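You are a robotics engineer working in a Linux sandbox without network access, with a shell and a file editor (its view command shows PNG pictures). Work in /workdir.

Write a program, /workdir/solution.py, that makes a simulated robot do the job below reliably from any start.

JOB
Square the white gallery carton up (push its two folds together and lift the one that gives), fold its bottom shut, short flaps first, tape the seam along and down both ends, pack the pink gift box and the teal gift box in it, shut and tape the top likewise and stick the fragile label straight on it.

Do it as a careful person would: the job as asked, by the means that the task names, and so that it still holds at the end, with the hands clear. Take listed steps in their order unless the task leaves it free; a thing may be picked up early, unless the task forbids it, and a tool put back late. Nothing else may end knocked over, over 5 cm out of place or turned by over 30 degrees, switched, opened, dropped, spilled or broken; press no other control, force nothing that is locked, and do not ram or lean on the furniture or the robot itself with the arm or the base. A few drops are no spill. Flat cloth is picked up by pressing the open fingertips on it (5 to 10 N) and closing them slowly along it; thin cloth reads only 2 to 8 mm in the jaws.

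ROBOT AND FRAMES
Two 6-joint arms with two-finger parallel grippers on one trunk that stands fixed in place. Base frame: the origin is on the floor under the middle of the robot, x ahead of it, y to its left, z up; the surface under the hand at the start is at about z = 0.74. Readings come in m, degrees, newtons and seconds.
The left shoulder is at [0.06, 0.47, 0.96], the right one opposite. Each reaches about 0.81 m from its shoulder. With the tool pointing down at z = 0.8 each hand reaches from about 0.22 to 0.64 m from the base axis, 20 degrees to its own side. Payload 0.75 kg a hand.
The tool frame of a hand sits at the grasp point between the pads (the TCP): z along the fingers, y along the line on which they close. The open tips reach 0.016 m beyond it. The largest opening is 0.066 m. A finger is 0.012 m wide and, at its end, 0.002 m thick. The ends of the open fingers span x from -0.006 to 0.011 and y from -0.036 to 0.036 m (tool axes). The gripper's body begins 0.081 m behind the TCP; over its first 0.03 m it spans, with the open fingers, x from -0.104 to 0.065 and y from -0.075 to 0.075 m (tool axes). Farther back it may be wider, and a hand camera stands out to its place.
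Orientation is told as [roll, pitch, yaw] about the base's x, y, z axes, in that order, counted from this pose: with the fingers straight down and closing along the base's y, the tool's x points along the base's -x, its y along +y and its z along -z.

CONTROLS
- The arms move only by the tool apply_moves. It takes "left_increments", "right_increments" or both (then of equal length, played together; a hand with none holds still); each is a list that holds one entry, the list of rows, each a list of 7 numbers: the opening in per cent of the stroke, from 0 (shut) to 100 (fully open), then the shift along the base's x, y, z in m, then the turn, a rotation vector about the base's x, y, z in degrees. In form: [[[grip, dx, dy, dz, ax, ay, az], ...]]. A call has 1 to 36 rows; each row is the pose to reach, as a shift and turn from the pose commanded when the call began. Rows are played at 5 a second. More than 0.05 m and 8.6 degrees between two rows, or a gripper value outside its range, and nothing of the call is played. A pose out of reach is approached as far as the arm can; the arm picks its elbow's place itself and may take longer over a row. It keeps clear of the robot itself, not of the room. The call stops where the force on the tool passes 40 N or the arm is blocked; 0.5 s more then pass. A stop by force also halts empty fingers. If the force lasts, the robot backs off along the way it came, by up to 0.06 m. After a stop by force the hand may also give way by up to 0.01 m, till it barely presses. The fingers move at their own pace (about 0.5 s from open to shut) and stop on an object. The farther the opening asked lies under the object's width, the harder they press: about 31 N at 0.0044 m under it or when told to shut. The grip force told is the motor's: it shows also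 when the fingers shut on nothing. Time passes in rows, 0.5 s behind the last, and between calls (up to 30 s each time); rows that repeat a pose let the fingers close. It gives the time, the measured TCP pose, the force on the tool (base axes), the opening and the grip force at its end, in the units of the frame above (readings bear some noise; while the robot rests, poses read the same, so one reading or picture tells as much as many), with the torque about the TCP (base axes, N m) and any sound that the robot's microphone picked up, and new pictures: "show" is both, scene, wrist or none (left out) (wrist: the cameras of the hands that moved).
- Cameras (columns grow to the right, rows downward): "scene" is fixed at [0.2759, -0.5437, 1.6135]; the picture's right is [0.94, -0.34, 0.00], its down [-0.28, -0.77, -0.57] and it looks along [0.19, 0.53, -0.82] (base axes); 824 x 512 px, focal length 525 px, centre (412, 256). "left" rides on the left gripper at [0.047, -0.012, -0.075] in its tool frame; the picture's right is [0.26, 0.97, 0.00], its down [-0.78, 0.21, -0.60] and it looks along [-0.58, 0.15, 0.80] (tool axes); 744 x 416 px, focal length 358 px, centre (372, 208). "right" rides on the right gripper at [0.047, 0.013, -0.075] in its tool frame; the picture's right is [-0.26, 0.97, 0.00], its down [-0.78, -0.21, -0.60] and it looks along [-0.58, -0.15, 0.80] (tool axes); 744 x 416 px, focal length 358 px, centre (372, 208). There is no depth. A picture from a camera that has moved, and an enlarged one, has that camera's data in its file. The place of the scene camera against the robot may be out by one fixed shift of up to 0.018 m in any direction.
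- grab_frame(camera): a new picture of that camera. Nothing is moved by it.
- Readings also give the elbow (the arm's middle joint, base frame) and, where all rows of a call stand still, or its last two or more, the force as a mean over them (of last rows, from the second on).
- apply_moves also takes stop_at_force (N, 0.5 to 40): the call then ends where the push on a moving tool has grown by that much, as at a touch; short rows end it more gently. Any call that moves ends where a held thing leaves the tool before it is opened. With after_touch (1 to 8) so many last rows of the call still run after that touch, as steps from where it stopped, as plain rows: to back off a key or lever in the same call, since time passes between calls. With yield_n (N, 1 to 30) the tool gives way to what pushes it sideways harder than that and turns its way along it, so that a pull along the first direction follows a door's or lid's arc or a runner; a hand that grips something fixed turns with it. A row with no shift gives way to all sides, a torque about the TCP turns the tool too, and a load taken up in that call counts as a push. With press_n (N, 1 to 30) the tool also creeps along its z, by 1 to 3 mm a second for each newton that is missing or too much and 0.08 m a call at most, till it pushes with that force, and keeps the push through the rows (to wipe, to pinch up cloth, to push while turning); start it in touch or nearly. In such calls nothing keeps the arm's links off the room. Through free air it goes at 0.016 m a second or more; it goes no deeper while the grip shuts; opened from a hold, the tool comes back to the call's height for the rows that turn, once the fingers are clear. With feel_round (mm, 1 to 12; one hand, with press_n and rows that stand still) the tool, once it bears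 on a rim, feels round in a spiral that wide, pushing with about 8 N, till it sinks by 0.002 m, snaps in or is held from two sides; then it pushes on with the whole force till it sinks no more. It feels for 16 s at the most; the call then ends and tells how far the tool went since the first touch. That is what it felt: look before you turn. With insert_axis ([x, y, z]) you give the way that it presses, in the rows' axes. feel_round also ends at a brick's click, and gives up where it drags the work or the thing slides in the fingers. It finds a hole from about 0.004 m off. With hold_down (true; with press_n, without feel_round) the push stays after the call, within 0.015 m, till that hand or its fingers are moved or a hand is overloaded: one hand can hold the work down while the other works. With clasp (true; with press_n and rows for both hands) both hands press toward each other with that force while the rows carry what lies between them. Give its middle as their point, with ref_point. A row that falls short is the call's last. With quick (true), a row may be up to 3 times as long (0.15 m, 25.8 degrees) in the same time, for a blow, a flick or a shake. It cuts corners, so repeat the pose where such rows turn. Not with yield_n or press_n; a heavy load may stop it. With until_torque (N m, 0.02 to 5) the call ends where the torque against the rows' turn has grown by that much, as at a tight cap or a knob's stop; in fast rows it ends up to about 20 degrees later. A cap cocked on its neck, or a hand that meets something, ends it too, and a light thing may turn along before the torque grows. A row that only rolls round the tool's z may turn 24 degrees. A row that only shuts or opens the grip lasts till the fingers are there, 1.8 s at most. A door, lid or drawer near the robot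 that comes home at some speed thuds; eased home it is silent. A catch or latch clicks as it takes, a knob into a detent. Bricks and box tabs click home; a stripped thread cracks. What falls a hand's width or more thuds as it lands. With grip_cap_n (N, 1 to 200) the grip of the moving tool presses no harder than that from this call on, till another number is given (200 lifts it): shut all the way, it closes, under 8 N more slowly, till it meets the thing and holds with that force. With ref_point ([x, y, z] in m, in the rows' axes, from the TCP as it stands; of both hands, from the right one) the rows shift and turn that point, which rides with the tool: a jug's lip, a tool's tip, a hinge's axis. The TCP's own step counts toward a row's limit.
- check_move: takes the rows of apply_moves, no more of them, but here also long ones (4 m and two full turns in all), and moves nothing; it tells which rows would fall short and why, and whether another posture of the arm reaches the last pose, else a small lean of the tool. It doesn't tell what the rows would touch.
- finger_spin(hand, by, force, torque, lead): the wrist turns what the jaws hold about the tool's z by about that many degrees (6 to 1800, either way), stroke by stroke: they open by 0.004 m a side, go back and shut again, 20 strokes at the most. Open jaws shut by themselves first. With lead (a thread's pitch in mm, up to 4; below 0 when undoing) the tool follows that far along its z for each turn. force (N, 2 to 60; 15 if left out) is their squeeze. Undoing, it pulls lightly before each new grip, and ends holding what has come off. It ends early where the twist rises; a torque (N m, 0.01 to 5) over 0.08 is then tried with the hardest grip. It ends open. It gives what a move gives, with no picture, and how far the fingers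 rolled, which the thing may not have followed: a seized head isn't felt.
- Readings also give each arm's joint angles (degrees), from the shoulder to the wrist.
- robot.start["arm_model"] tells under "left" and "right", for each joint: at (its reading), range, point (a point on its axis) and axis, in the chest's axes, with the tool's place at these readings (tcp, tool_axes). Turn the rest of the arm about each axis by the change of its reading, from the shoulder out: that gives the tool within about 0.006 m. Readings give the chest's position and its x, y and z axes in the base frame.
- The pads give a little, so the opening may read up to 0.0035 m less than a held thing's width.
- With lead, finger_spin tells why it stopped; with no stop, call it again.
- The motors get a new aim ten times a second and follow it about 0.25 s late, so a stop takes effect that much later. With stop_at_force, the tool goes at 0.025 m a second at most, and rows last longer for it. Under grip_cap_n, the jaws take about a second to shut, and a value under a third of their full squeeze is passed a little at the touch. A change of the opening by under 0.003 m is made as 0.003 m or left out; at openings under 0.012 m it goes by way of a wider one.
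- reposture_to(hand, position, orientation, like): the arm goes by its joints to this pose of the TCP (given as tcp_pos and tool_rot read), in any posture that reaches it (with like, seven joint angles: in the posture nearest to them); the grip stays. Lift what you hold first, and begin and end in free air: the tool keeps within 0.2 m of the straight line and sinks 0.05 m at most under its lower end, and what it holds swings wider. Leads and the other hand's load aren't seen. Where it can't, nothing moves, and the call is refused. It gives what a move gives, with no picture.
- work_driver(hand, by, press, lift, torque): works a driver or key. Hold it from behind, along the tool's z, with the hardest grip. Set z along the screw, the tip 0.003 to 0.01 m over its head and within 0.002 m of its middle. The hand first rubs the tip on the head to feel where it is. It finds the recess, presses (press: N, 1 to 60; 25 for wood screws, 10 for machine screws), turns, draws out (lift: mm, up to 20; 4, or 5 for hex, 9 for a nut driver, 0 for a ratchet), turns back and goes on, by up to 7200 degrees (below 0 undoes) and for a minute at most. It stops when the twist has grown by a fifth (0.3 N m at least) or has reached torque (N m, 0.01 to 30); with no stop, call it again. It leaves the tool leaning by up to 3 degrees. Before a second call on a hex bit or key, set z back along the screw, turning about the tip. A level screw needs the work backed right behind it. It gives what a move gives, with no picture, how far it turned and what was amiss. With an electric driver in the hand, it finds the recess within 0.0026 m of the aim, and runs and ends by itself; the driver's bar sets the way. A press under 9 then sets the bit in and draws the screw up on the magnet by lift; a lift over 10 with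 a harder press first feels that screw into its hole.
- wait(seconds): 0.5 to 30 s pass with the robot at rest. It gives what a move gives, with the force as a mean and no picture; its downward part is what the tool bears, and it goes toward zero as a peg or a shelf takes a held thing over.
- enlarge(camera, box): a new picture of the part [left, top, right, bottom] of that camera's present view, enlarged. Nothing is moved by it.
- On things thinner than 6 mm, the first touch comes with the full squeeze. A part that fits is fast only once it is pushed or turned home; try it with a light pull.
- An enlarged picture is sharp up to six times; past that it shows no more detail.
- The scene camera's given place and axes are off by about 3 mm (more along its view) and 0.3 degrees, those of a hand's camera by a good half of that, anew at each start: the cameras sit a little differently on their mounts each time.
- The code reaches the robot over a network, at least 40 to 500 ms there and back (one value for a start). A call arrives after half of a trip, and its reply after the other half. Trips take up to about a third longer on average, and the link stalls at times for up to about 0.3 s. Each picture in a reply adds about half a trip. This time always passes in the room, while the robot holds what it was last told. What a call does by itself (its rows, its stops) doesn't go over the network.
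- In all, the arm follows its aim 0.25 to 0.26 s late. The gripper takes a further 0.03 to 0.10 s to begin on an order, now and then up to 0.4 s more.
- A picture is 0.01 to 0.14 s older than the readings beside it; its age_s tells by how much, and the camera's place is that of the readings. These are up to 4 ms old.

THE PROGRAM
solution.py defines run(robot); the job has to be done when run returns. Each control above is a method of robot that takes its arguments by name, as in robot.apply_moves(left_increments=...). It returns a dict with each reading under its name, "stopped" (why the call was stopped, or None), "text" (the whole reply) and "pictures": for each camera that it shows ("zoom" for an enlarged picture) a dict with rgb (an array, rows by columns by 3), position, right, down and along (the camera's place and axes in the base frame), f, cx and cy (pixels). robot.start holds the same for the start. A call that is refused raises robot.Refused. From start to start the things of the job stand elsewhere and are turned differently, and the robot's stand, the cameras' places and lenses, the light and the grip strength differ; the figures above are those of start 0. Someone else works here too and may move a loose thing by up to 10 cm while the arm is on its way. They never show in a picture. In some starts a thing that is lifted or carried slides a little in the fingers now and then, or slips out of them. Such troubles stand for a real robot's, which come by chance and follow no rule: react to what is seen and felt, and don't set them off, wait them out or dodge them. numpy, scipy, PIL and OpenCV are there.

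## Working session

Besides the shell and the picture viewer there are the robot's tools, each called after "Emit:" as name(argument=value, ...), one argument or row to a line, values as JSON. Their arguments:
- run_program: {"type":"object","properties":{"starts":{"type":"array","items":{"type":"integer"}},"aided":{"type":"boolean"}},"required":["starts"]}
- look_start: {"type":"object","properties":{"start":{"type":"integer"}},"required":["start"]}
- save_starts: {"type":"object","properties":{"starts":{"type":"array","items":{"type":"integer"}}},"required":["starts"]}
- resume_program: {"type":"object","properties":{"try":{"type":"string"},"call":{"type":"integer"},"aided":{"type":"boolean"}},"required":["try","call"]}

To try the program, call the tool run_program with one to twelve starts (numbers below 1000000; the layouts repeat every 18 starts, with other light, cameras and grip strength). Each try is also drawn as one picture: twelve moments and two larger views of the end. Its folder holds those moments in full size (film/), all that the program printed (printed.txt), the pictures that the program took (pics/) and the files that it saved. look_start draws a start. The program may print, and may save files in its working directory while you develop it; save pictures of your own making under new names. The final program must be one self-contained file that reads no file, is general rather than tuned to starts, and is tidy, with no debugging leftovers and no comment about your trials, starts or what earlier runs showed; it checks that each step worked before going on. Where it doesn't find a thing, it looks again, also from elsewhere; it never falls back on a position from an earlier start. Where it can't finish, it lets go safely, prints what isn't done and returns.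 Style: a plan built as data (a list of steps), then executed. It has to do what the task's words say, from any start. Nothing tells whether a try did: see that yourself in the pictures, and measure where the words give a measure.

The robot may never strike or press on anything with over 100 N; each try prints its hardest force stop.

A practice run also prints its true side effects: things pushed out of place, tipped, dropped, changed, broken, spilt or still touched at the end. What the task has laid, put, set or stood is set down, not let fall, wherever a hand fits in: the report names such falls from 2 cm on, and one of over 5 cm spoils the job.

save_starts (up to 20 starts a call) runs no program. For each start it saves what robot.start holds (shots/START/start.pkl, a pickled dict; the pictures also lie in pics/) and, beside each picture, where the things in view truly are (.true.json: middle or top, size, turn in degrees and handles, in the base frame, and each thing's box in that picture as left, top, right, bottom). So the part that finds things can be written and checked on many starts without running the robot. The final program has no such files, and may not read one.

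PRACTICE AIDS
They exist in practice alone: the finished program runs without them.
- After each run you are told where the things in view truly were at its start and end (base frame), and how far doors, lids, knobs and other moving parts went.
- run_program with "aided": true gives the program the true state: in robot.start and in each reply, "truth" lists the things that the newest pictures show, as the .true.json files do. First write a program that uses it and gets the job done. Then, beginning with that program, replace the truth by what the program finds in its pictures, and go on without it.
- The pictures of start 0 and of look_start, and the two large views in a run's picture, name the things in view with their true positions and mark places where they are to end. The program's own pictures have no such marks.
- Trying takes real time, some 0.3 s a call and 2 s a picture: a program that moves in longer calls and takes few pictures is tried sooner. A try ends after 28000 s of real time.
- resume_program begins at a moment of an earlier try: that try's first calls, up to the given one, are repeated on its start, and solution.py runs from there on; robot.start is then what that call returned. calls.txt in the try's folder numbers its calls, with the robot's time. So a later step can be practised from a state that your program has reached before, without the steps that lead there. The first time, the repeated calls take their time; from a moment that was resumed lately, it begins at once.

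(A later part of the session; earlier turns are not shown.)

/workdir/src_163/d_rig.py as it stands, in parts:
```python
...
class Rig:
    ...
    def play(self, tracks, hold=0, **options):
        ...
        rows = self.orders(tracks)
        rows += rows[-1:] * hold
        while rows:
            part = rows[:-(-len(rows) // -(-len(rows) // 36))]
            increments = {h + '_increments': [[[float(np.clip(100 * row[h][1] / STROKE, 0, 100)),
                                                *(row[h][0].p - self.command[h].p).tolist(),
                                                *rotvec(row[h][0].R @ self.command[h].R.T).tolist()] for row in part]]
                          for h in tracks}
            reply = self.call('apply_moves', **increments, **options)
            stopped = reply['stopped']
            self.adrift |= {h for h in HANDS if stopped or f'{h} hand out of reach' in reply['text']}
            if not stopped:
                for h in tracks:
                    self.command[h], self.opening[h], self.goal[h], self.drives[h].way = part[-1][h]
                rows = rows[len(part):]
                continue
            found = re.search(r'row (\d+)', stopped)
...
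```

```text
truly, at the start (base frame, m): white gallery carton middle [0.52, -0.12, 0.742], turned -90.0 degrees; pink gift box middle [0.42, 0.136, 0.757], turned -100.0 degrees; white gallery carton inside top [0.475, -0.12, 0.813], turned -90.0 degrees; teal gift box middle [0.527, 0.148, 0.757], turned -85.0 degrees; fragile label middle [0.638, 0.158, 0.815], turned -85.0 degrees; white gallery carton left bottom flap middle [0.438, -0.09, 0.748], turned to 0.0 degrees (shut 90.0, open 0.0); white gallery carton front bottom flap middle [0.434, -0.12, 0.742], turned to 0.0 degrees (shut 90.0, open 0.0); white gallery carton back bottom flap middle [0.434, -0.26, 0.751], turned to 0.0 degrees (shut 90.0, open 0.0); white gallery carton left wall middle [0.52, -0.09, 0.748], turned to 2.0 degrees (shut 90.0, open 0.0); white gallery carton back wall middle [0.52, -0.26, 0.751], turned to 178.0 degrees (shut 90.0, open 0.0); white gallery carton left top flap middle [0.602, -0.09, 0.748], turned to 0.0 degrees (shut 90.0, open 0.0); white gallery carton front top flap middle [0.606, -0.12, 0.742], turned to 0.0 degrees (shut 90.0, open 0.0); white gallery carton back top flap middle [0.606, -0.26, 0.751], turned to 0.0 degrees (shut 90.0, open 0.0)
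truly, at the end (base frame, m): white gallery carton middle [0.483, -0.106, 0.792], turned -48.0 degrees; fragile label middle [0.455, -0.143, 0.845], turned -139.0 degrees; red tape gun middle [0.513, -0.525, 0.769], turned 8.0 degrees; white gallery carton back wall middle [0.38, -0.206, 0.792], turned to 92.3 degrees (shut 90.0, open 0.0); white gallery carton back top flap middle [0.406, -0.183, 0.843], turned to 90.2 degrees (shut 90.0, open 0.0); white gallery carton right top flap middle [0.474, -0.206, 0.838], turned to 91.3 degrees (shut 90.0, open 0.0); white gallery carton right wall middle [0.499, -0.232, 0.792], turned to 87.7 degrees (shut 90.0, open 0.0); white gallery carton front top flap middle [0.456, -0.13, 0.843], turned to 90.5 degrees (shut 90.0, open 0.0); white gallery carton left top flap middle [0.388, -0.106, 0.836], turned to 95.6 degrees (shut 90.0, open 0.0)
truly, parts that move: white gallery carton left bottom flap turns from 90 (shut) to 0 (open) degrees: 0 at the start, 0 to 156.6 on the way, 89.7 at the end; white gallery carton front bottom flap turns from 90 (shut) to 0 (open) degrees: 0 at the start, -0.3 to 90.5 on the way, 90 at the end; white gallery carton back bottom flap turns from 90 (shut) to 0 (open) degrees: 0 at the start, -0.6 to 90.4 on the way, 90 at the end; white gallery carton left wall turns from 90 (shut) to 0 (open) degrees: 2 at the start, 2 to 135 on the way, 87.7 at the end; white gallery carton back wall turns from 90 (shut) to 0 (open) degrees: 178 at the start, 45 to 178 on the way, 92.3 at the end; white gallery carton left top flap turns from 90 (shut) to 0 (open) degrees: 0 at the start, 0 to 160.4 on the way, 95.6 at the end; white gallery carton front top flap turns from 90 (shut) to 0 (open) degrees: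 0 at the start, -0.9 to 90.5 on the way, 90.5 at the end; white gallery carton back top flap turns from 90 (shut) to 0 (open) degrees: 0 at the start, -1 to 90.4 on the way, 90.2 at the end
The carton is packed, taped and labelled.

start 159: the program ran to its end; ended at 1467 s after 763 calls; force stops 0; side effects: none; picture: runs/163_start159/film.png
truly, at the start (base frame, m): white gallery carton middle [0.42, -0.12, 0.742], turned -90.0 degrees; pink gift box middle [0.311, 0.145, 0.757], turned -89.0 degrees; white gallery carton inside top [0.375, -0.12, 0.813], turned -90.0 degrees; teal gift box middle [0.435, 0.158, 0.757], turned -94.0 degrees; fragile label middle [0.536, 0.142, 0.815], turned -86.0 degrees; white gallery carton back wall middle [0.42, -0.26, 0.751], turned to 178.0 degrees (shut 90.0, open 0.0); white gallery carton back bottom flap middle [0.334, -0.26, 0.751], turned to 0.0 degrees (shut 90.0, open 0.0); white gallery carton left wall middle [0.42, -0.09, 0.748], turned to 2.0 degrees (shut 90.0, open 0.0); white gallery carton front bottom flap middle [0.334, -0.12, 0.742], turned to 0.0 degrees (shut 90.0, open 0.0); white gallery carton back top flap middle [0.506, -0.26, 0.751], turned to 0.0 degrees (shut 90.0, open 0.0); white gallery carton left bottom flap middle [0.338, -0.09, 0.748], turned to 0.0 degrees (shut 90.0, open 0.0); white gallery carton front top flap middle [0.506, -0.12, 0.742], turned to 0.0 degrees (shut 90.0, open 0.0); white gallery carton left top flap middle [0.502, -0.09, 0.748], turned to 0.0 degrees (shut 90.0, open 0.0); label feeder middle [0.562, 0.144, 0.777], turned -86.0 degrees; carton leaflet middle [0.766, -0.194, 0.873], turned -89.0 degrees; red tape gun middle [0.451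, -0.552, 0.769], turned -23.0 degrees
truly, at the end (base frame, m): white gallery carton middle [0.472, -0.107, 0.792], turned -45.0 degrees; fragile label middle [0.444, -0.134, 0.845], turned -135.0 degrees; white gallery carton back wall middle [0.373, -0.211, 0.792], turned to 92.0 degrees (shut 90.0, open 0.0); white gallery carton back top flap middle [0.399, -0.186, 0.843], turned to 90.2 degrees (shut 90.0, open 0.0); red tape gun middle [0.439, -0.558, 0.769], turned -23.0 degrees; white gallery carton right top flap middle [0.469, -0.207, 0.839], turned to 90.7 degrees (shut 90.0, open 0.0); white gallery carton right wall middle [0.494, -0.231, 0.792], turned to 88.0 degrees (shut 90.0, open 0.0); white gallery carton back bottom flap middle [0.399, -0.186, 0.742], turned to 90.0 degrees (shut 90.0, open 0.0); white gallery carton front top flap middle [0.447, -0.132, 0.843], turned to 90.4 degrees (shut 90.0, open 0.0); white gallery carton left top flap middle [0.377, -0.111, 0.837], turned to 93.0 degrees (shut 90.0, open 0.0); white gallery carton left wall middle [0.351, -0.087, 0.792], turned to 88.0 degrees (shut 90.0, open 0.0)
truly, parts that move: white gallery carton back wall turns from 90 (shut) to 0 (open) degrees: 178 at the start, 45 to 178 on the way, 92 at the end; white gallery carton back bottom flap turns from 90 (shut) to 0 (open) degrees: 0 at the start, -1.4 to 90.5 on the way, 90 at the end; white gallery carton left wall turns from 90 (shut) to 0 (open) degrees: 2 at the start, 2 to 135 on the way, 88 at the end; white gallery carton front bottom flap turns from 90 (shut) to 0 (open) degrees: 0 at the start, -1.4 to 90.7 on the way, 90 at the end; white gallery carton back top flap turns from 90 (shut) to 0 (open) degrees: 0 at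 the start, -0.1 to 90.4 on the way, 90.2 at the end; white gallery carton left bottom flap turns from 90 (shut) to 0 (open) degrees: 0 at the start, 0 to 163 on the way, 89.7 at the end; white gallery carton front top flap turns from 90 (shut) to 0 (open) degrees: 0 at the start, -1.8 to 90.5 on the way, 90.4 at the end; white gallery carton left top flap turns from 90 (shut) to 0 (open) degrees: 0 at the start, 0 to 154.9 on the way, 93 at the end
square the carton up: the finger has missed the lower flap
The carton is packed, taped and labelled.
```

```bash
cd /workdir; tail -130 runs/163_start150/calls.txt | head -75 | tr '\n' ';' | sed 's/apply_moves/am/g; s/ s / /g'; echo; ls runs/163_start150/pics | grep png | tail -30 | tr '\n' ' '
```

```text
274 628.2 am;275 629.0 am;276 629.9 am;277 631.6 am;278 632.4 am;279 633.3 am;280 637.0 am;281 639.6 am;282 644.9 am;283 650.5 am;284 651.4 am;285 651.5 enlarge;286 651.8 grab_frame;287 658.6 am;288 658.8 enlarge;289 664.2 am;290 665.1 am;291 665.2 enlarge;292 665.5 grab_frame;293 667.9 am;294 669.6 am;295 670.5 am;296 674.3 am;297 677.0 am;298 679.7 am;299 684.8 am;300 685.6 am;301 685.8 enlarge;302 686.1 grab_frame;303 692.0 am;304 692.1 enlarge;305 698.2 am;306 699.1 am;307 699.2 enlarge;308 699.5 grab_frame;309 706.3 am;310 706.4 enlarge;311 711.8 am;312 712.7 am;313 712.8 enlarge;314 713.1 grab_frame;315 715.7 am;316 716.5 am;317 718.2 am;318 721.9 am;319 724.5 am;320 727.2 am;321 732.5 am;322 733.4 am;323 733.5 enlarge;324 733.8 grab_frame;325 743.1 am;326 744.0 am;327 744.1 enlarge;328 744.4 grab_frame;329 751.2 am;330 751.3 enlarge;331 756.8 am;332 757.6 am;333 757.8 enlarge;334 758.0 grab_frame;335 760.5 am;336 761.3 am;337 762.2 am;338 763.9 am;339 764.7 am;340 768.4 am;341 771.1 am;342 773.7 am;343 778.9 am;344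 779.8 am;345 780.0 enlarge;346 780.2 grab_frame;347 787.9 am;348 793.9 am;
352_right.png 354_zoom.png 357_zoom.png 358_right.png 368_zoom.png 369_right.png 372_zoom.png 373_right.png 375_zoom.png 378_zoom.png 379_right.png 391_zoom.png 392_right.png 396_zoom.png 397_right.png 402_zoom.png 403_right.png 409_zoom.png 410_right.png 412_zoom.png 415_right.png 419_zoom.png 420_right.png 422_zoom.png 423_right.png 433_zoom.png 434_right.png 436_zoom.png 439_zoom.png 440_right.png 
```

View /workdir/runs/163_start150/film.png

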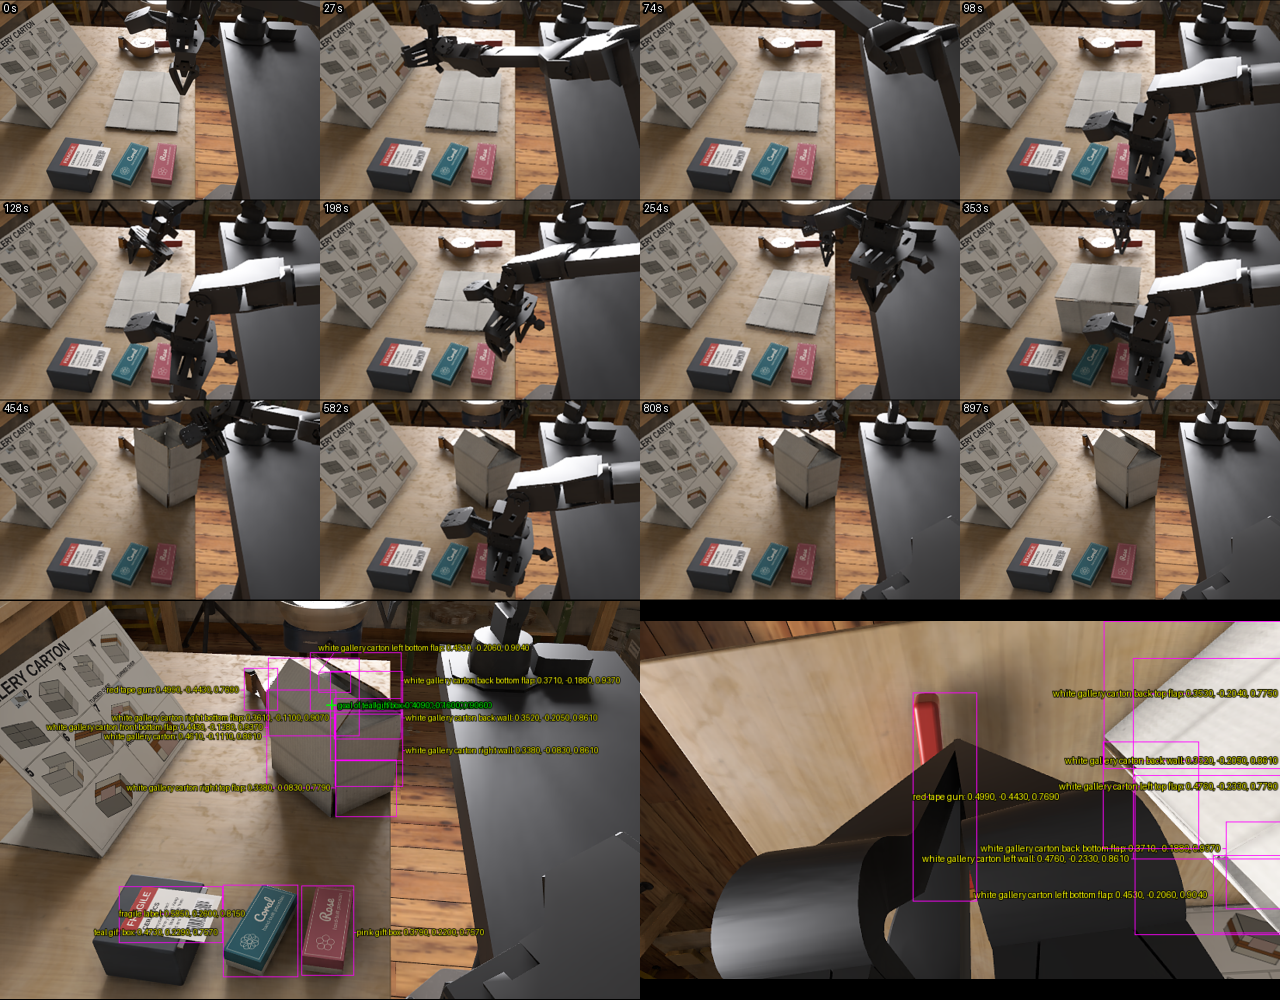

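```bash
cd /workdir; ls runs/163_start150; ls runs/163_start150/pics | tail -60 | tr '\n' ' '; cat runs/163_start150/printed.txt; tail -70 runs/163_start150/calls.txt | cut -c1-200
```

```text
calls.txt
film
film.png
pics
printed.txt
solution.py
352_right.json 352_right.png 354_zoom.json 354_zoom.png 357_zoom.json 357_zoom.png 358_right.json 358_right.png 368_zoom.json 368_zoom.png 369_right.json 369_right.png 372_zoom.json 372_zoom.png 373_right.json 373_right.png 375_zoom.json 375_zoom.png 378_zoom.json 378_zoom.png 379_right.json 379_right.png 391_zoom.json 391_zoom.png 392_right.json 392_right.png 396_zoom.json 396_zoom.png 397_right.json 397_right.png 402_zoom.json 402_zoom.png 403_right.json 403_right.png 409_zoom.json 409_zoom.png 410_right.json 410_right.png 412_zoom.json 412_zoom.png 415_right.json 415_right.png 419_zoom.json 419_zoom.png 420_right.json 420_right.png 422_zoom.json 422_zoom.png 423_right.json 423_right.png 433_zoom.json 433_zoom.png 434_right.json 434_right.png 436_zoom.json 436_zoom.png 439_zoom.json 439_zoom.png 440_right.json 440_right.png tape the bottom: the gun is not properly in the right hand
tape the bottom: the gun is not properly in the right hand
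tape the bottom: the gun is not properly in the right hand
tape the bottom: the gun is not properly in the right hand
tape the bottom: the gun is not properly in the right hand
tape the bottom: the gun is not properly in the right hand
Not done: tape the bottom; turn the carton over; pack the pink gift box; pack the teal gift box; stand the carton with its top up; fold the short flaps of the top; fold the long flaps of the top; tape the top; put the gun back; lay the label on; press the label down
334 758.0 s grab_frame
335 760.5 s apply_moves
336 761.3 s apply_moves
337 762.2 s apply_moves
338 763.9 s apply_moves
339 764.7 s apply_moves
340 768.4 s apply_moves
341 771.1 s apply_moves
342 773.7 s apply_moves
343 778.9 s apply_moves
344 779.8 s apply_moves
345 780.0 s enlarge
346 780.2 s grab_frame
347 787.9 s apply_moves
348 793.9 s apply_moves
349 794.8 s apply_moves
350 795.0 s enlarge
351 795.2 s grab_frame
352 798.5 s apply_moves
353 800.0 s reposture_to
354 801.8 s apply_moves
355 802.7 s apply_moves
356 802.8 s enlarge
357 803.1 s grab_frame
358 807.6 s apply_moves
359 809.0 s reposture_to
360 813.3 s apply_moves
361 814.1 s apply_moves
362 814.3 s enlarge
363 814.5 s grab_frame
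364 821.5 s apply_moves
365 821.6 s enlarge
366 827.1 s apply_moves
367 828.3 s wait
368 828.4 s grab_frame
369 830.6 s apply_moves
370 834.0 s apply_moves
371 834.8 s apply_moves
372 835.0 s enlarge
373 835.2 s grab_frame
374 843.4 s apply_moves
375 843.5 s enlarge
376 843.8 s grab_frame
377 846.1 s apply_moves
378 847.8 s apply_moves
379 848.7 s apply_moves
380 849.5 s apply_moves
381 853.2 s apply_moves
382 855.9 s apply_moves
383 858.9 s apply_moves
384 862.5 s apply_moves
385 862.7 s enlarge
386 863.0 s grab_frame
387 867.6 s apply_moves
388 867.8 s enlarge
389 874.7 s apply_moves
390 875.5 s apply_moves
391 875.7 s enlarge
392 875.9 s grab_frame
393 878.6 s apply_moves
394 879.4 s apply_moves
395 880.3 s apply_moves
396 881.2 s apply_moves
397 882.8 s apply_moves
398 883.8 s apply_moves
399 884.6 s apply_moves
400 885.5 s apply_moves
401 889.2 s apply_moves
402 891.9 s apply_moves
403 897.1 s apply_moves
```

```bash
cd /workdir; cat src/n_tape.py
```

```text
# ------------------------------------------------------------------- taping

GUN_GRIP = vec(-0.042, -0.017, 0)
GUN_TAIL, GUN_NOSE = vec(-0.136, -0.017, 0), vec(0.155, -0.017, 0)    # held by its tail, the gun swings freely
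GUN_SLANTS = [(lean, pitch) for lean in (0, 7, -7) for pitch in (35, 44, 27, 19, 10)]    # of the hand that takes it
GUN_SUNK = Frame(GUN_GRIP, aimed(0, 54, 180))    # lifted, the gun sinks till its handle meets the hand
GUN_PLAY = 0.005, 0.001, 0.005, 1, 5, 3    # how far it may shift and turn in the fingers
GUN_TWISTED = 0.0243    # the opening of the fingers
TWIST_BY_OPENING = (0.0001, 0.0004, 0.002), (0, 3, 7)    # as the gun twists, it forces the fingers apart
TRAILING = 18    # with this lean the roller follows the hand like a caster
GUN_PARKED = -0.54    # no farther left than this, it is clear of the carton's way
OVER_END, OVER_TOP = LENGTH / 2 + CARD + ROLLER_RADIUS, LID + ROLLER_RADIUS    # the roller's axis, in touch


class Taping(Folding):
    """Runs a strip up the far end wall, along the seam and down the near end wall."""

    def __init__(self, robot):
        super().__init__(robot)
        self.gun_home = None
        self.strips = {'bottom': 0, 'top': 0}    # each further strip is pressed on harder

    def take_gun(self):
        def taking_the_gun(lean, pitch):
            grip = self.things['gun'].frame @ Frame(GUN_GRIP, rx(lean) @ aimed(0, pitch, 180))
            return [backed(grip, 0.07), grip, grip + Z * 0.06, grip + Z * 0.15]

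        if 'gun' not in self.things:
            return
        way = Way('right', taking_the_gun, GUN_SLANTS, STROKE)
        try:
            option, = self.close_in('gun', way)
        except NoPosture:
            self.right_gun()
            option, = self.close_in('gun', way)
        path = taking_the_gun(*option)
        self.gun_home = self.gun_home or self.things['gun'].frame
        self.things['gun'].tumbled = False
        self.go('right', path[1], 0.015)
        self.settle('right')
        self.take('right', 'gun', (0.016, 0.025), 16)
        self.go('right', path[2:], 0.012)
        self.go('right', 0.0, hold=2, options={'grip_cap_n': FULL_GRIP})
        self.hold('right', 'gun', self.held['right'].thing, GUN_SUNK)

    def right_gun(self):
        """Takes a gun that lies badly by the end of its handle, lets it hang from there, and lays it down anew."""
        def raising(gun, roll, low, high):
            """The hand, while it raises the lying gun onto its nose and off the table."""
            nose, axis = gun(GUN_NOSE) * vec(1, 1, 0) + Z * TABLE_TOP, np.cross(Z, gun.R[:, 0])
            arc = [Frame(nose + spin(axis * 84 * t) @ (gun(GUN_TAIL) - nose),
                         aimed(heading(gun.R[:, 1]) - 90, low + (high - low) * t, roll)) for t in np.linspace(0, 1, 8)]
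            return [backed(arc[0], 0.07), *arc, arc[-1] + Z * 0.03]

        def place(turn):
            return Frame(vec(0.46, GUN_PARKED, self.things['gun'].frame.p[2]), rz(turn))

        def righting_the_gun(turn, roll, low, high, way):
            gun = self.things['gun'].frame
            up, down = raising(gun, roll, low, high), raising(place(turn), roll, 0, 45)
            start, spot = heading(gun.R[:, 1]) - 90, vec(0.42, GUN_PARKED, down[-1].p[2])
            turning = [Frame(spot, aimed(yaw, 0, roll))
                       for yaw in start + np.linspace(0, (turn - start) % 360 - way, 7)]
            return up + turning + down[::-1]

        option, = self.close_in('gun', Way('right', righting_the_gun, list(itertools.product(
            (0, 25), (0, 180), (0, 20, -20, 40, -40), (0, 25, -25, 50, -50), (0, 360))), STROKE))
        path, goal = righting_the_gun(*option), place(option[0])
        self.go('right', path[1], 0.015)
        self.settle('right')
        self.take('right', 'gun', (0.014, 0.025), 16)
        self.go('right', path[2:-2], 0.012)
        self.go('right', path[-2] + Z * 0.002, 0.008, hold=2)
        self.release('right', STROKE, goal)
        self.go('right', path[-1])

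    def see_gun(self):
        _, gun, grip = self.held['right']
        self.hold('right', 'gun', gun, grip + Y * (GUN_GRIP[1] - grip.p[1]))
        return self.see_held('right', GUN_PLAY, ('scene', 'left'), (0, -10, 10, -20))

    def lay_gun(self, place):
        """The nose touches down first, and the handle turns level in the fingers."""
        def laying_the_gun(lean, pitch):
            grip = place @ Frame(self.held['right'].grip.p * vec(1, 1, 0), rx(lean) @ aimed(0, pitch, 180))
            return [grip + Z * 0.15, grip + Z * 0.06, grip + Z * 0.002, backed(grip, 0.07)]

        path = laying_the_gun(*self.approach('right', laying_the_gun, GUN_SLANTS, None, ('table',)))
        self.go('right', path[1:3], 0.008, hold=2, options={'grip_cap_n': 16})
        self.release('right', STROKE, place)
        self.go('right', path[3])

    def gun_is_home(self):
        return self.see('gun').frame.near(self.gun_home, 0.025, 12)

    def return_gun(self):
        self.take_gun()
        self.lay_gun(self.gun_home)

    def tape_shown(self, view, pieces):
        """Which of these short pieces of a strip show in the view.
        A glossy one is pale, but still browner than the bare card on either side."""
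        points = np.array([piece(grid((-0.003, 0.003), (-0.015, 0.015), 0.006)) for piece in pieces])
        beside = np.array([[piece(0, y, 0) for y in (-0.04, 0.04)] for piece in pieces])
        warmth, bare = (view.tint(view.project(where))[..., 1] for where in (points, beside))
        brown = warmth > np.minimum(0.27, bare.max(1, keepdims=True) + 0.1)
        facing = np.array([unit(view.frame.p - piece.p) @ piece.R[:, 2] > 0.35 for piece in pieces])
        return facing & ((brown & view.shows(points.reshape(-1, 3)).reshape(brown.shape)).mean(1) > 0.7)

    def is_taped(self):
        """Each piece of the strip has to show in some view."""
        if not self.strips[self.end]:
            return False
        frame = self.see('carton').level()
        seam = [frame @ Frame(vec(x, 0, LID)) for x in np.linspace(-0.094, 0.094, 12)]
        pieces = seam + [frame @ Frame(vec(way * (LENGTH / 2 + CARD), 0, z), ry(90 * way))
                         for way in (-1, 1) for z in (0.008, 0.025, 0.041)]
        middles = np.array([piece.p for piece in pieces])
        self.clear_view(middles)
        taped = self.tape_shown(self.picture('scene', 'carton', middles), pieces)
        if taped[:len(seam)].sum() < 4 and self.least_fold(LONG) < 75:
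            return False
        for h, way in (('right', -1), ('left', 1)):
            view = self.look(h, 'carton', frame(0.08 * way, 0, 0.04), 0.24, frame.R @ unit(Z + X * way), 20)
            self.rest(h)
            taped |= self.tape_shown(view, pieces)
        return taped.all()

    def tape(self):
        def hold(roll, pitch, height=0.0):
            frame = self.things['carton'].frame
            return placed(frame(0.066, 0, LID + height), frame.R @ aimed(180, pitch, roll), TIP)

        def holding_the_flaps(*option):
            return [hold(*option, height) for height in (0.075, 0.03, 0)]

        if 'right' not in self.held and not self.is_at(FOLDING_PLACE, 0.022, 3.5):
            with contextlib.suppress(NoPosture):
                self.carry(FOLDING_PLACE, sliding=True)
                self.withdraw('right')
        self.take_gun()
        where, = self.close_in('carton', Way('left', holding_the_flaps, [
            (roll, pitch) for pitch in (45, 55) for roll in (0, 180)], STROKE))
        self.go('left', [hold(*where, 0.04), hold(*where, 0.015)], 0.005)
        self.press('left', hold(*where), -Z * 14)
        if abs(self.things['carton'].frame.local(self.pose('left')(TIP))[2] - LID) > 0.008:
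            raise Trouble('the long flaps are not held down')
        self.expect_flaps({side: 90 for side in LONG})
        self.glance('carton', 'left')
        self.strips[self.end] += 1
        for leg in (self.tape_far_wall, self.tape_seam, self.tape_near_wall):
            try:
                leg(min(1.4, 0.8 + 0.2 * self.strips[self.end]))
            except Slipped:
                raise
            except Trouble:
                with contextlib.suppress(Trouble):
                    self.come_off(0.015, OVER_TOP + 0.015)
                raise
        self.lift_off('left', 0.06)
        self.rest('left')
        home = self.gun_home
        self.lay_gun(home + Y * min(0, GUN_PARKED - home.p[1]) if self.end == 'bottom' else home)

    def nose(self, x, z, lean, twist=0, force=Z * 0):
        """The hand that has the gun's roller at this place of the carton, pushing with this force.
        The gun leans toward the near end; under load it twists in the fingers."""
        frame, grip = self.things['carton'].level(), self.held['right'].grip
        gun = placed(vec(x, 0, z), ry(lean) @ np.column_stack([-Z, -X, Y]), GUN_ROLLER)
        hand = frame @ gun @ grip.turned(rz(-twist), grip.p)
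        return self.pressing('right', hand, frame.R @ force, grip.local(GUN_ROLLER)) if force.any() else hand

    def roller(self, twist=0):
        """Where the roller is, in the carton's frame."""
        grip = self.held['right'].grip
        in_hand = grip.turned(rz(-twist), grip.p).local(GUN_ROLLER)
        return self.things['carton'].level().local(self.pose('right')(in_hand))

    def wall_felt(self, way, unloaded):
        """How far out and how high the roller is while it presses on the far wall (way -1) or the near one (1).
        Unloaded is the opening of the fingers before it did."""
        x, _, z = self.roller(-way * np.interp(self.width('right') - unloaded, *TWIST_BY_OPENING))
        return way * x, z

    def roll(self, *frames):
        """Moves the gun in short pieces; the fingers are forced open if it catches."""
        for frame in frames:
            self.go('right', frame, 0.004, turn=3)
            if self.width('right') > GUN_TWISTED:
                raise Trouble('the gun has caught on the carton')

    def roll_to(self, x, z, lean, twist, force):
        """Rolls to a place under load, and makes up what the arm misses it by along the face."""
        aim = place = vec(x, 0, z)
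        for _ in range(3):
            self.roll(self.nose(aim[0], aim[2], lean, twist, force))
            miss = (place - self.roller(twist)) * np.abs(np.cross(unit(force), Y))
            if np.abs(miss).max() < 0.004:
                return
            aim = aim + np.clip(0.8 * miss, -0.01, 0.01)

    def hover(self, *place):
        """Brings the roller exactly to a place in the air."""
        self.see_gun()
        self.roll(self.nose(*place))
        self.settle('right')

    def come_off(self, outward, height):
        """Takes the roller from where it truly is out from a wall, and up to this height.
        At the far wall the gun leans less as it rises, which eases the stretched arm."""
        (x, y, z), pose, frame = self.roller(), self.pose('right'), self.things['carton'].level()
        outward *= np.sign(x) * (abs(x) > LENGTH / 2 and z < OVER_TOP)
        self.go('right', [pose.turned(spin(frame.R[:, 1] * turn * (outward < 0)), frame(x, y, z))
                          + frame.R @ vec(outward, 0, up) for turn, up in ((4, 0.004), (16, max(0.01, height - z)))],
                0.008)

    def steepest(self, path, leans):
        """The first of these leans at which the right hand follows the path with ease."""
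        ranking = self.choose('right', path, [(lean,) for lean in leans], None, ('carton', 'left'), free_start=False)
        return max((lean for score, (lean,), _ in ranking if score > min(0.4, 0.9 * ranking[0][0])), key=abs)

    def tape_far_wall(self, push):
        def starting_the_strip(lean):
            return [self.nose(-OVER_END - 0.025, 0.025, lean), self.nose(-OVER_END - 0.006, -0.002, lean),
                    self.nose(-OVER_END, 0.05, lean, 3), self.nose(-0.1, OVER_TOP, 0), self.nose(0, OVER_TOP, TRAILING)]

        lean = self.steepest(starting_the_strip, range(-58, -36, 3))
        self.approach('right', starting_the_strip, [(lean,)], None, ('carton', 'left'))
        if not self.see_gun():
            raise Trouble('the gun was not seen in the hand')
        self.hover(-OVER_END - 0.006, 0, lean)
        unloaded, force = self.width('right'), X * 7 * push
        self.roll_to(-OVER_END, 0.002, lean, 2.5, force)
        wall = np.clip(self.wall_felt(-1, unloaded)[0] + 0.002, OVER_END - 0.008, OVER_END)
        for z in (0.002, 0.023, 0.04):
            self.roll_to(-wall, z, lean, 2.5, force)
        self.come_off(0.005, OVER_TOP + 0.008)
        self.roll(self.nose(-OVER_END, OVER_TOP + 0.014, -25), self.nose(-0.095, OVER_TOP + 0.016, TRAILING))

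    def tape_seam(self, push):
        """Halfway, the tape holds the flaps, and the left hand makes way."""
        def along(*xs):
            self.roll(*[self.nose(x, top, TRAILING, 0, force) for x in xs])

        self.hover(-0.086, OVER_TOP + 0.006, TRAILING)
        self.roll(self.nose(-0.086, OVER_TOP - 0.008, TRAILING))
        top, force = np.clip(self.roller()[2], OVER_TOP - 0.008, OVER_TOP + 0.004), -Z * 10 * push
        self.roll_to(-0.092, top, TRAILING, 0.5, force)
        if self.roller()[2] < top - 0.008:
            raise Trouble('the gun has run off the carton')
        along(-0.07, -0.038, -0.005)
        self.go('left', [self.pose('left') + self.things['carton'].level().R @ vec(x, 0, z)
                         for x, z in ((0, 0.005), (0.02, 0.025))], 0.01)
        self.rest('left')
        along(0.03, 0.065)
        self.roll_to(0.095, top, TRAILING, 0.5, force)
        self.roll(self.nose(0.098, top + 0.01, 35))

    def steady_carton(self, lean):
        """The left hand presses on the carton beside the tape, clear of the gun's way down the near wall.
        Its fingers stand on edge; their thin ends would dig into the card."""
        frame = self.things['carton'].level()

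        def steadying_the_carton(x, y, yaw, pitch, roll):
            steady = placed(frame(x, y, LID), frame.R @ aimed(yaw, pitch, roll), TIP)
            return [steady + Z * 0.03, steady]

        way = [self.nose(OVER_END, z, angle) for z, angle in ((0.05, lean), (0, lean), (0, 35))]
        rows = self.arms['right'].follow([self.aim('right')] + way, self.goal['right'])
        with self.keeping_clear([self.own_boxes('right', q) for q in rows]):
            _, steady = steadying_the_carton(*self.approach('left', steadying_the_carton, list(itertools.product(
                (0.05, 0.025, 0), (-0.045, -0.052), (130, 120, 140), (50, 60), (180, 0))), 0.0))
        self.go('left', steady + Z * 0.008, 0.01)
        self.press('left', steady, -Z * 14)

    def tape_near_wall(self, push):
        """The roller sets in as high as it holds without climbing the corner.
        At the end the gun tips back onto its blade."""
        def ending_the_strip(lean):
            return [self.nose(OVER_END + 0.008, z, lean) for z in (OVER_TOP + 0.008, 0)]

        lean, force = self.steepest(ending_the_strip, range(75, 50, -3)), -X * 8 * push
        self.roll(self.nose(0.105, OVER_TOP + 0.008, lean), self.nose(OVER_END + 0.008, OVER_TOP, lean))
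        self.steady_carton(lean)
        self.hover(OVER_END + 0.006, 0.05, lean)
        unloaded = self.width('right')
        for top in (0.044, 0.037, 0.03, 0.023):
            self.roll(self.nose(OVER_END + 0.006, top, lean), self.nose(OVER_END - 0.003, top, lean),
                      self.nose(OVER_END, top, lean, -1.5, force))
            out, up = self.wall_felt(1, unloaded)
            if out - up > OVER_END - OVER_TOP + 0.0045:
                break
            self.roll(self.nose(OVER_END - 0.015, OVER_TOP, lean), self.nose(OVER_END + 0.008, OVER_TOP, lean))
        wall = np.clip(out + 0.002, OVER_END - 0.008, OVER_END)
        for z in (top - 0.005, top - 0.02, top - 0.038):
            self.roll_to(wall, z, lean, -2, force)
        self.roll(*[self.nose(wall, z, angle, 0, -X * 2) for angle in (lean, 35)])
        self.go('right', [self.nose(OVER_END + 0.03, z, 30), self.nose(OVER_END + 0.03, 0.12, 20)], 0.01)
```

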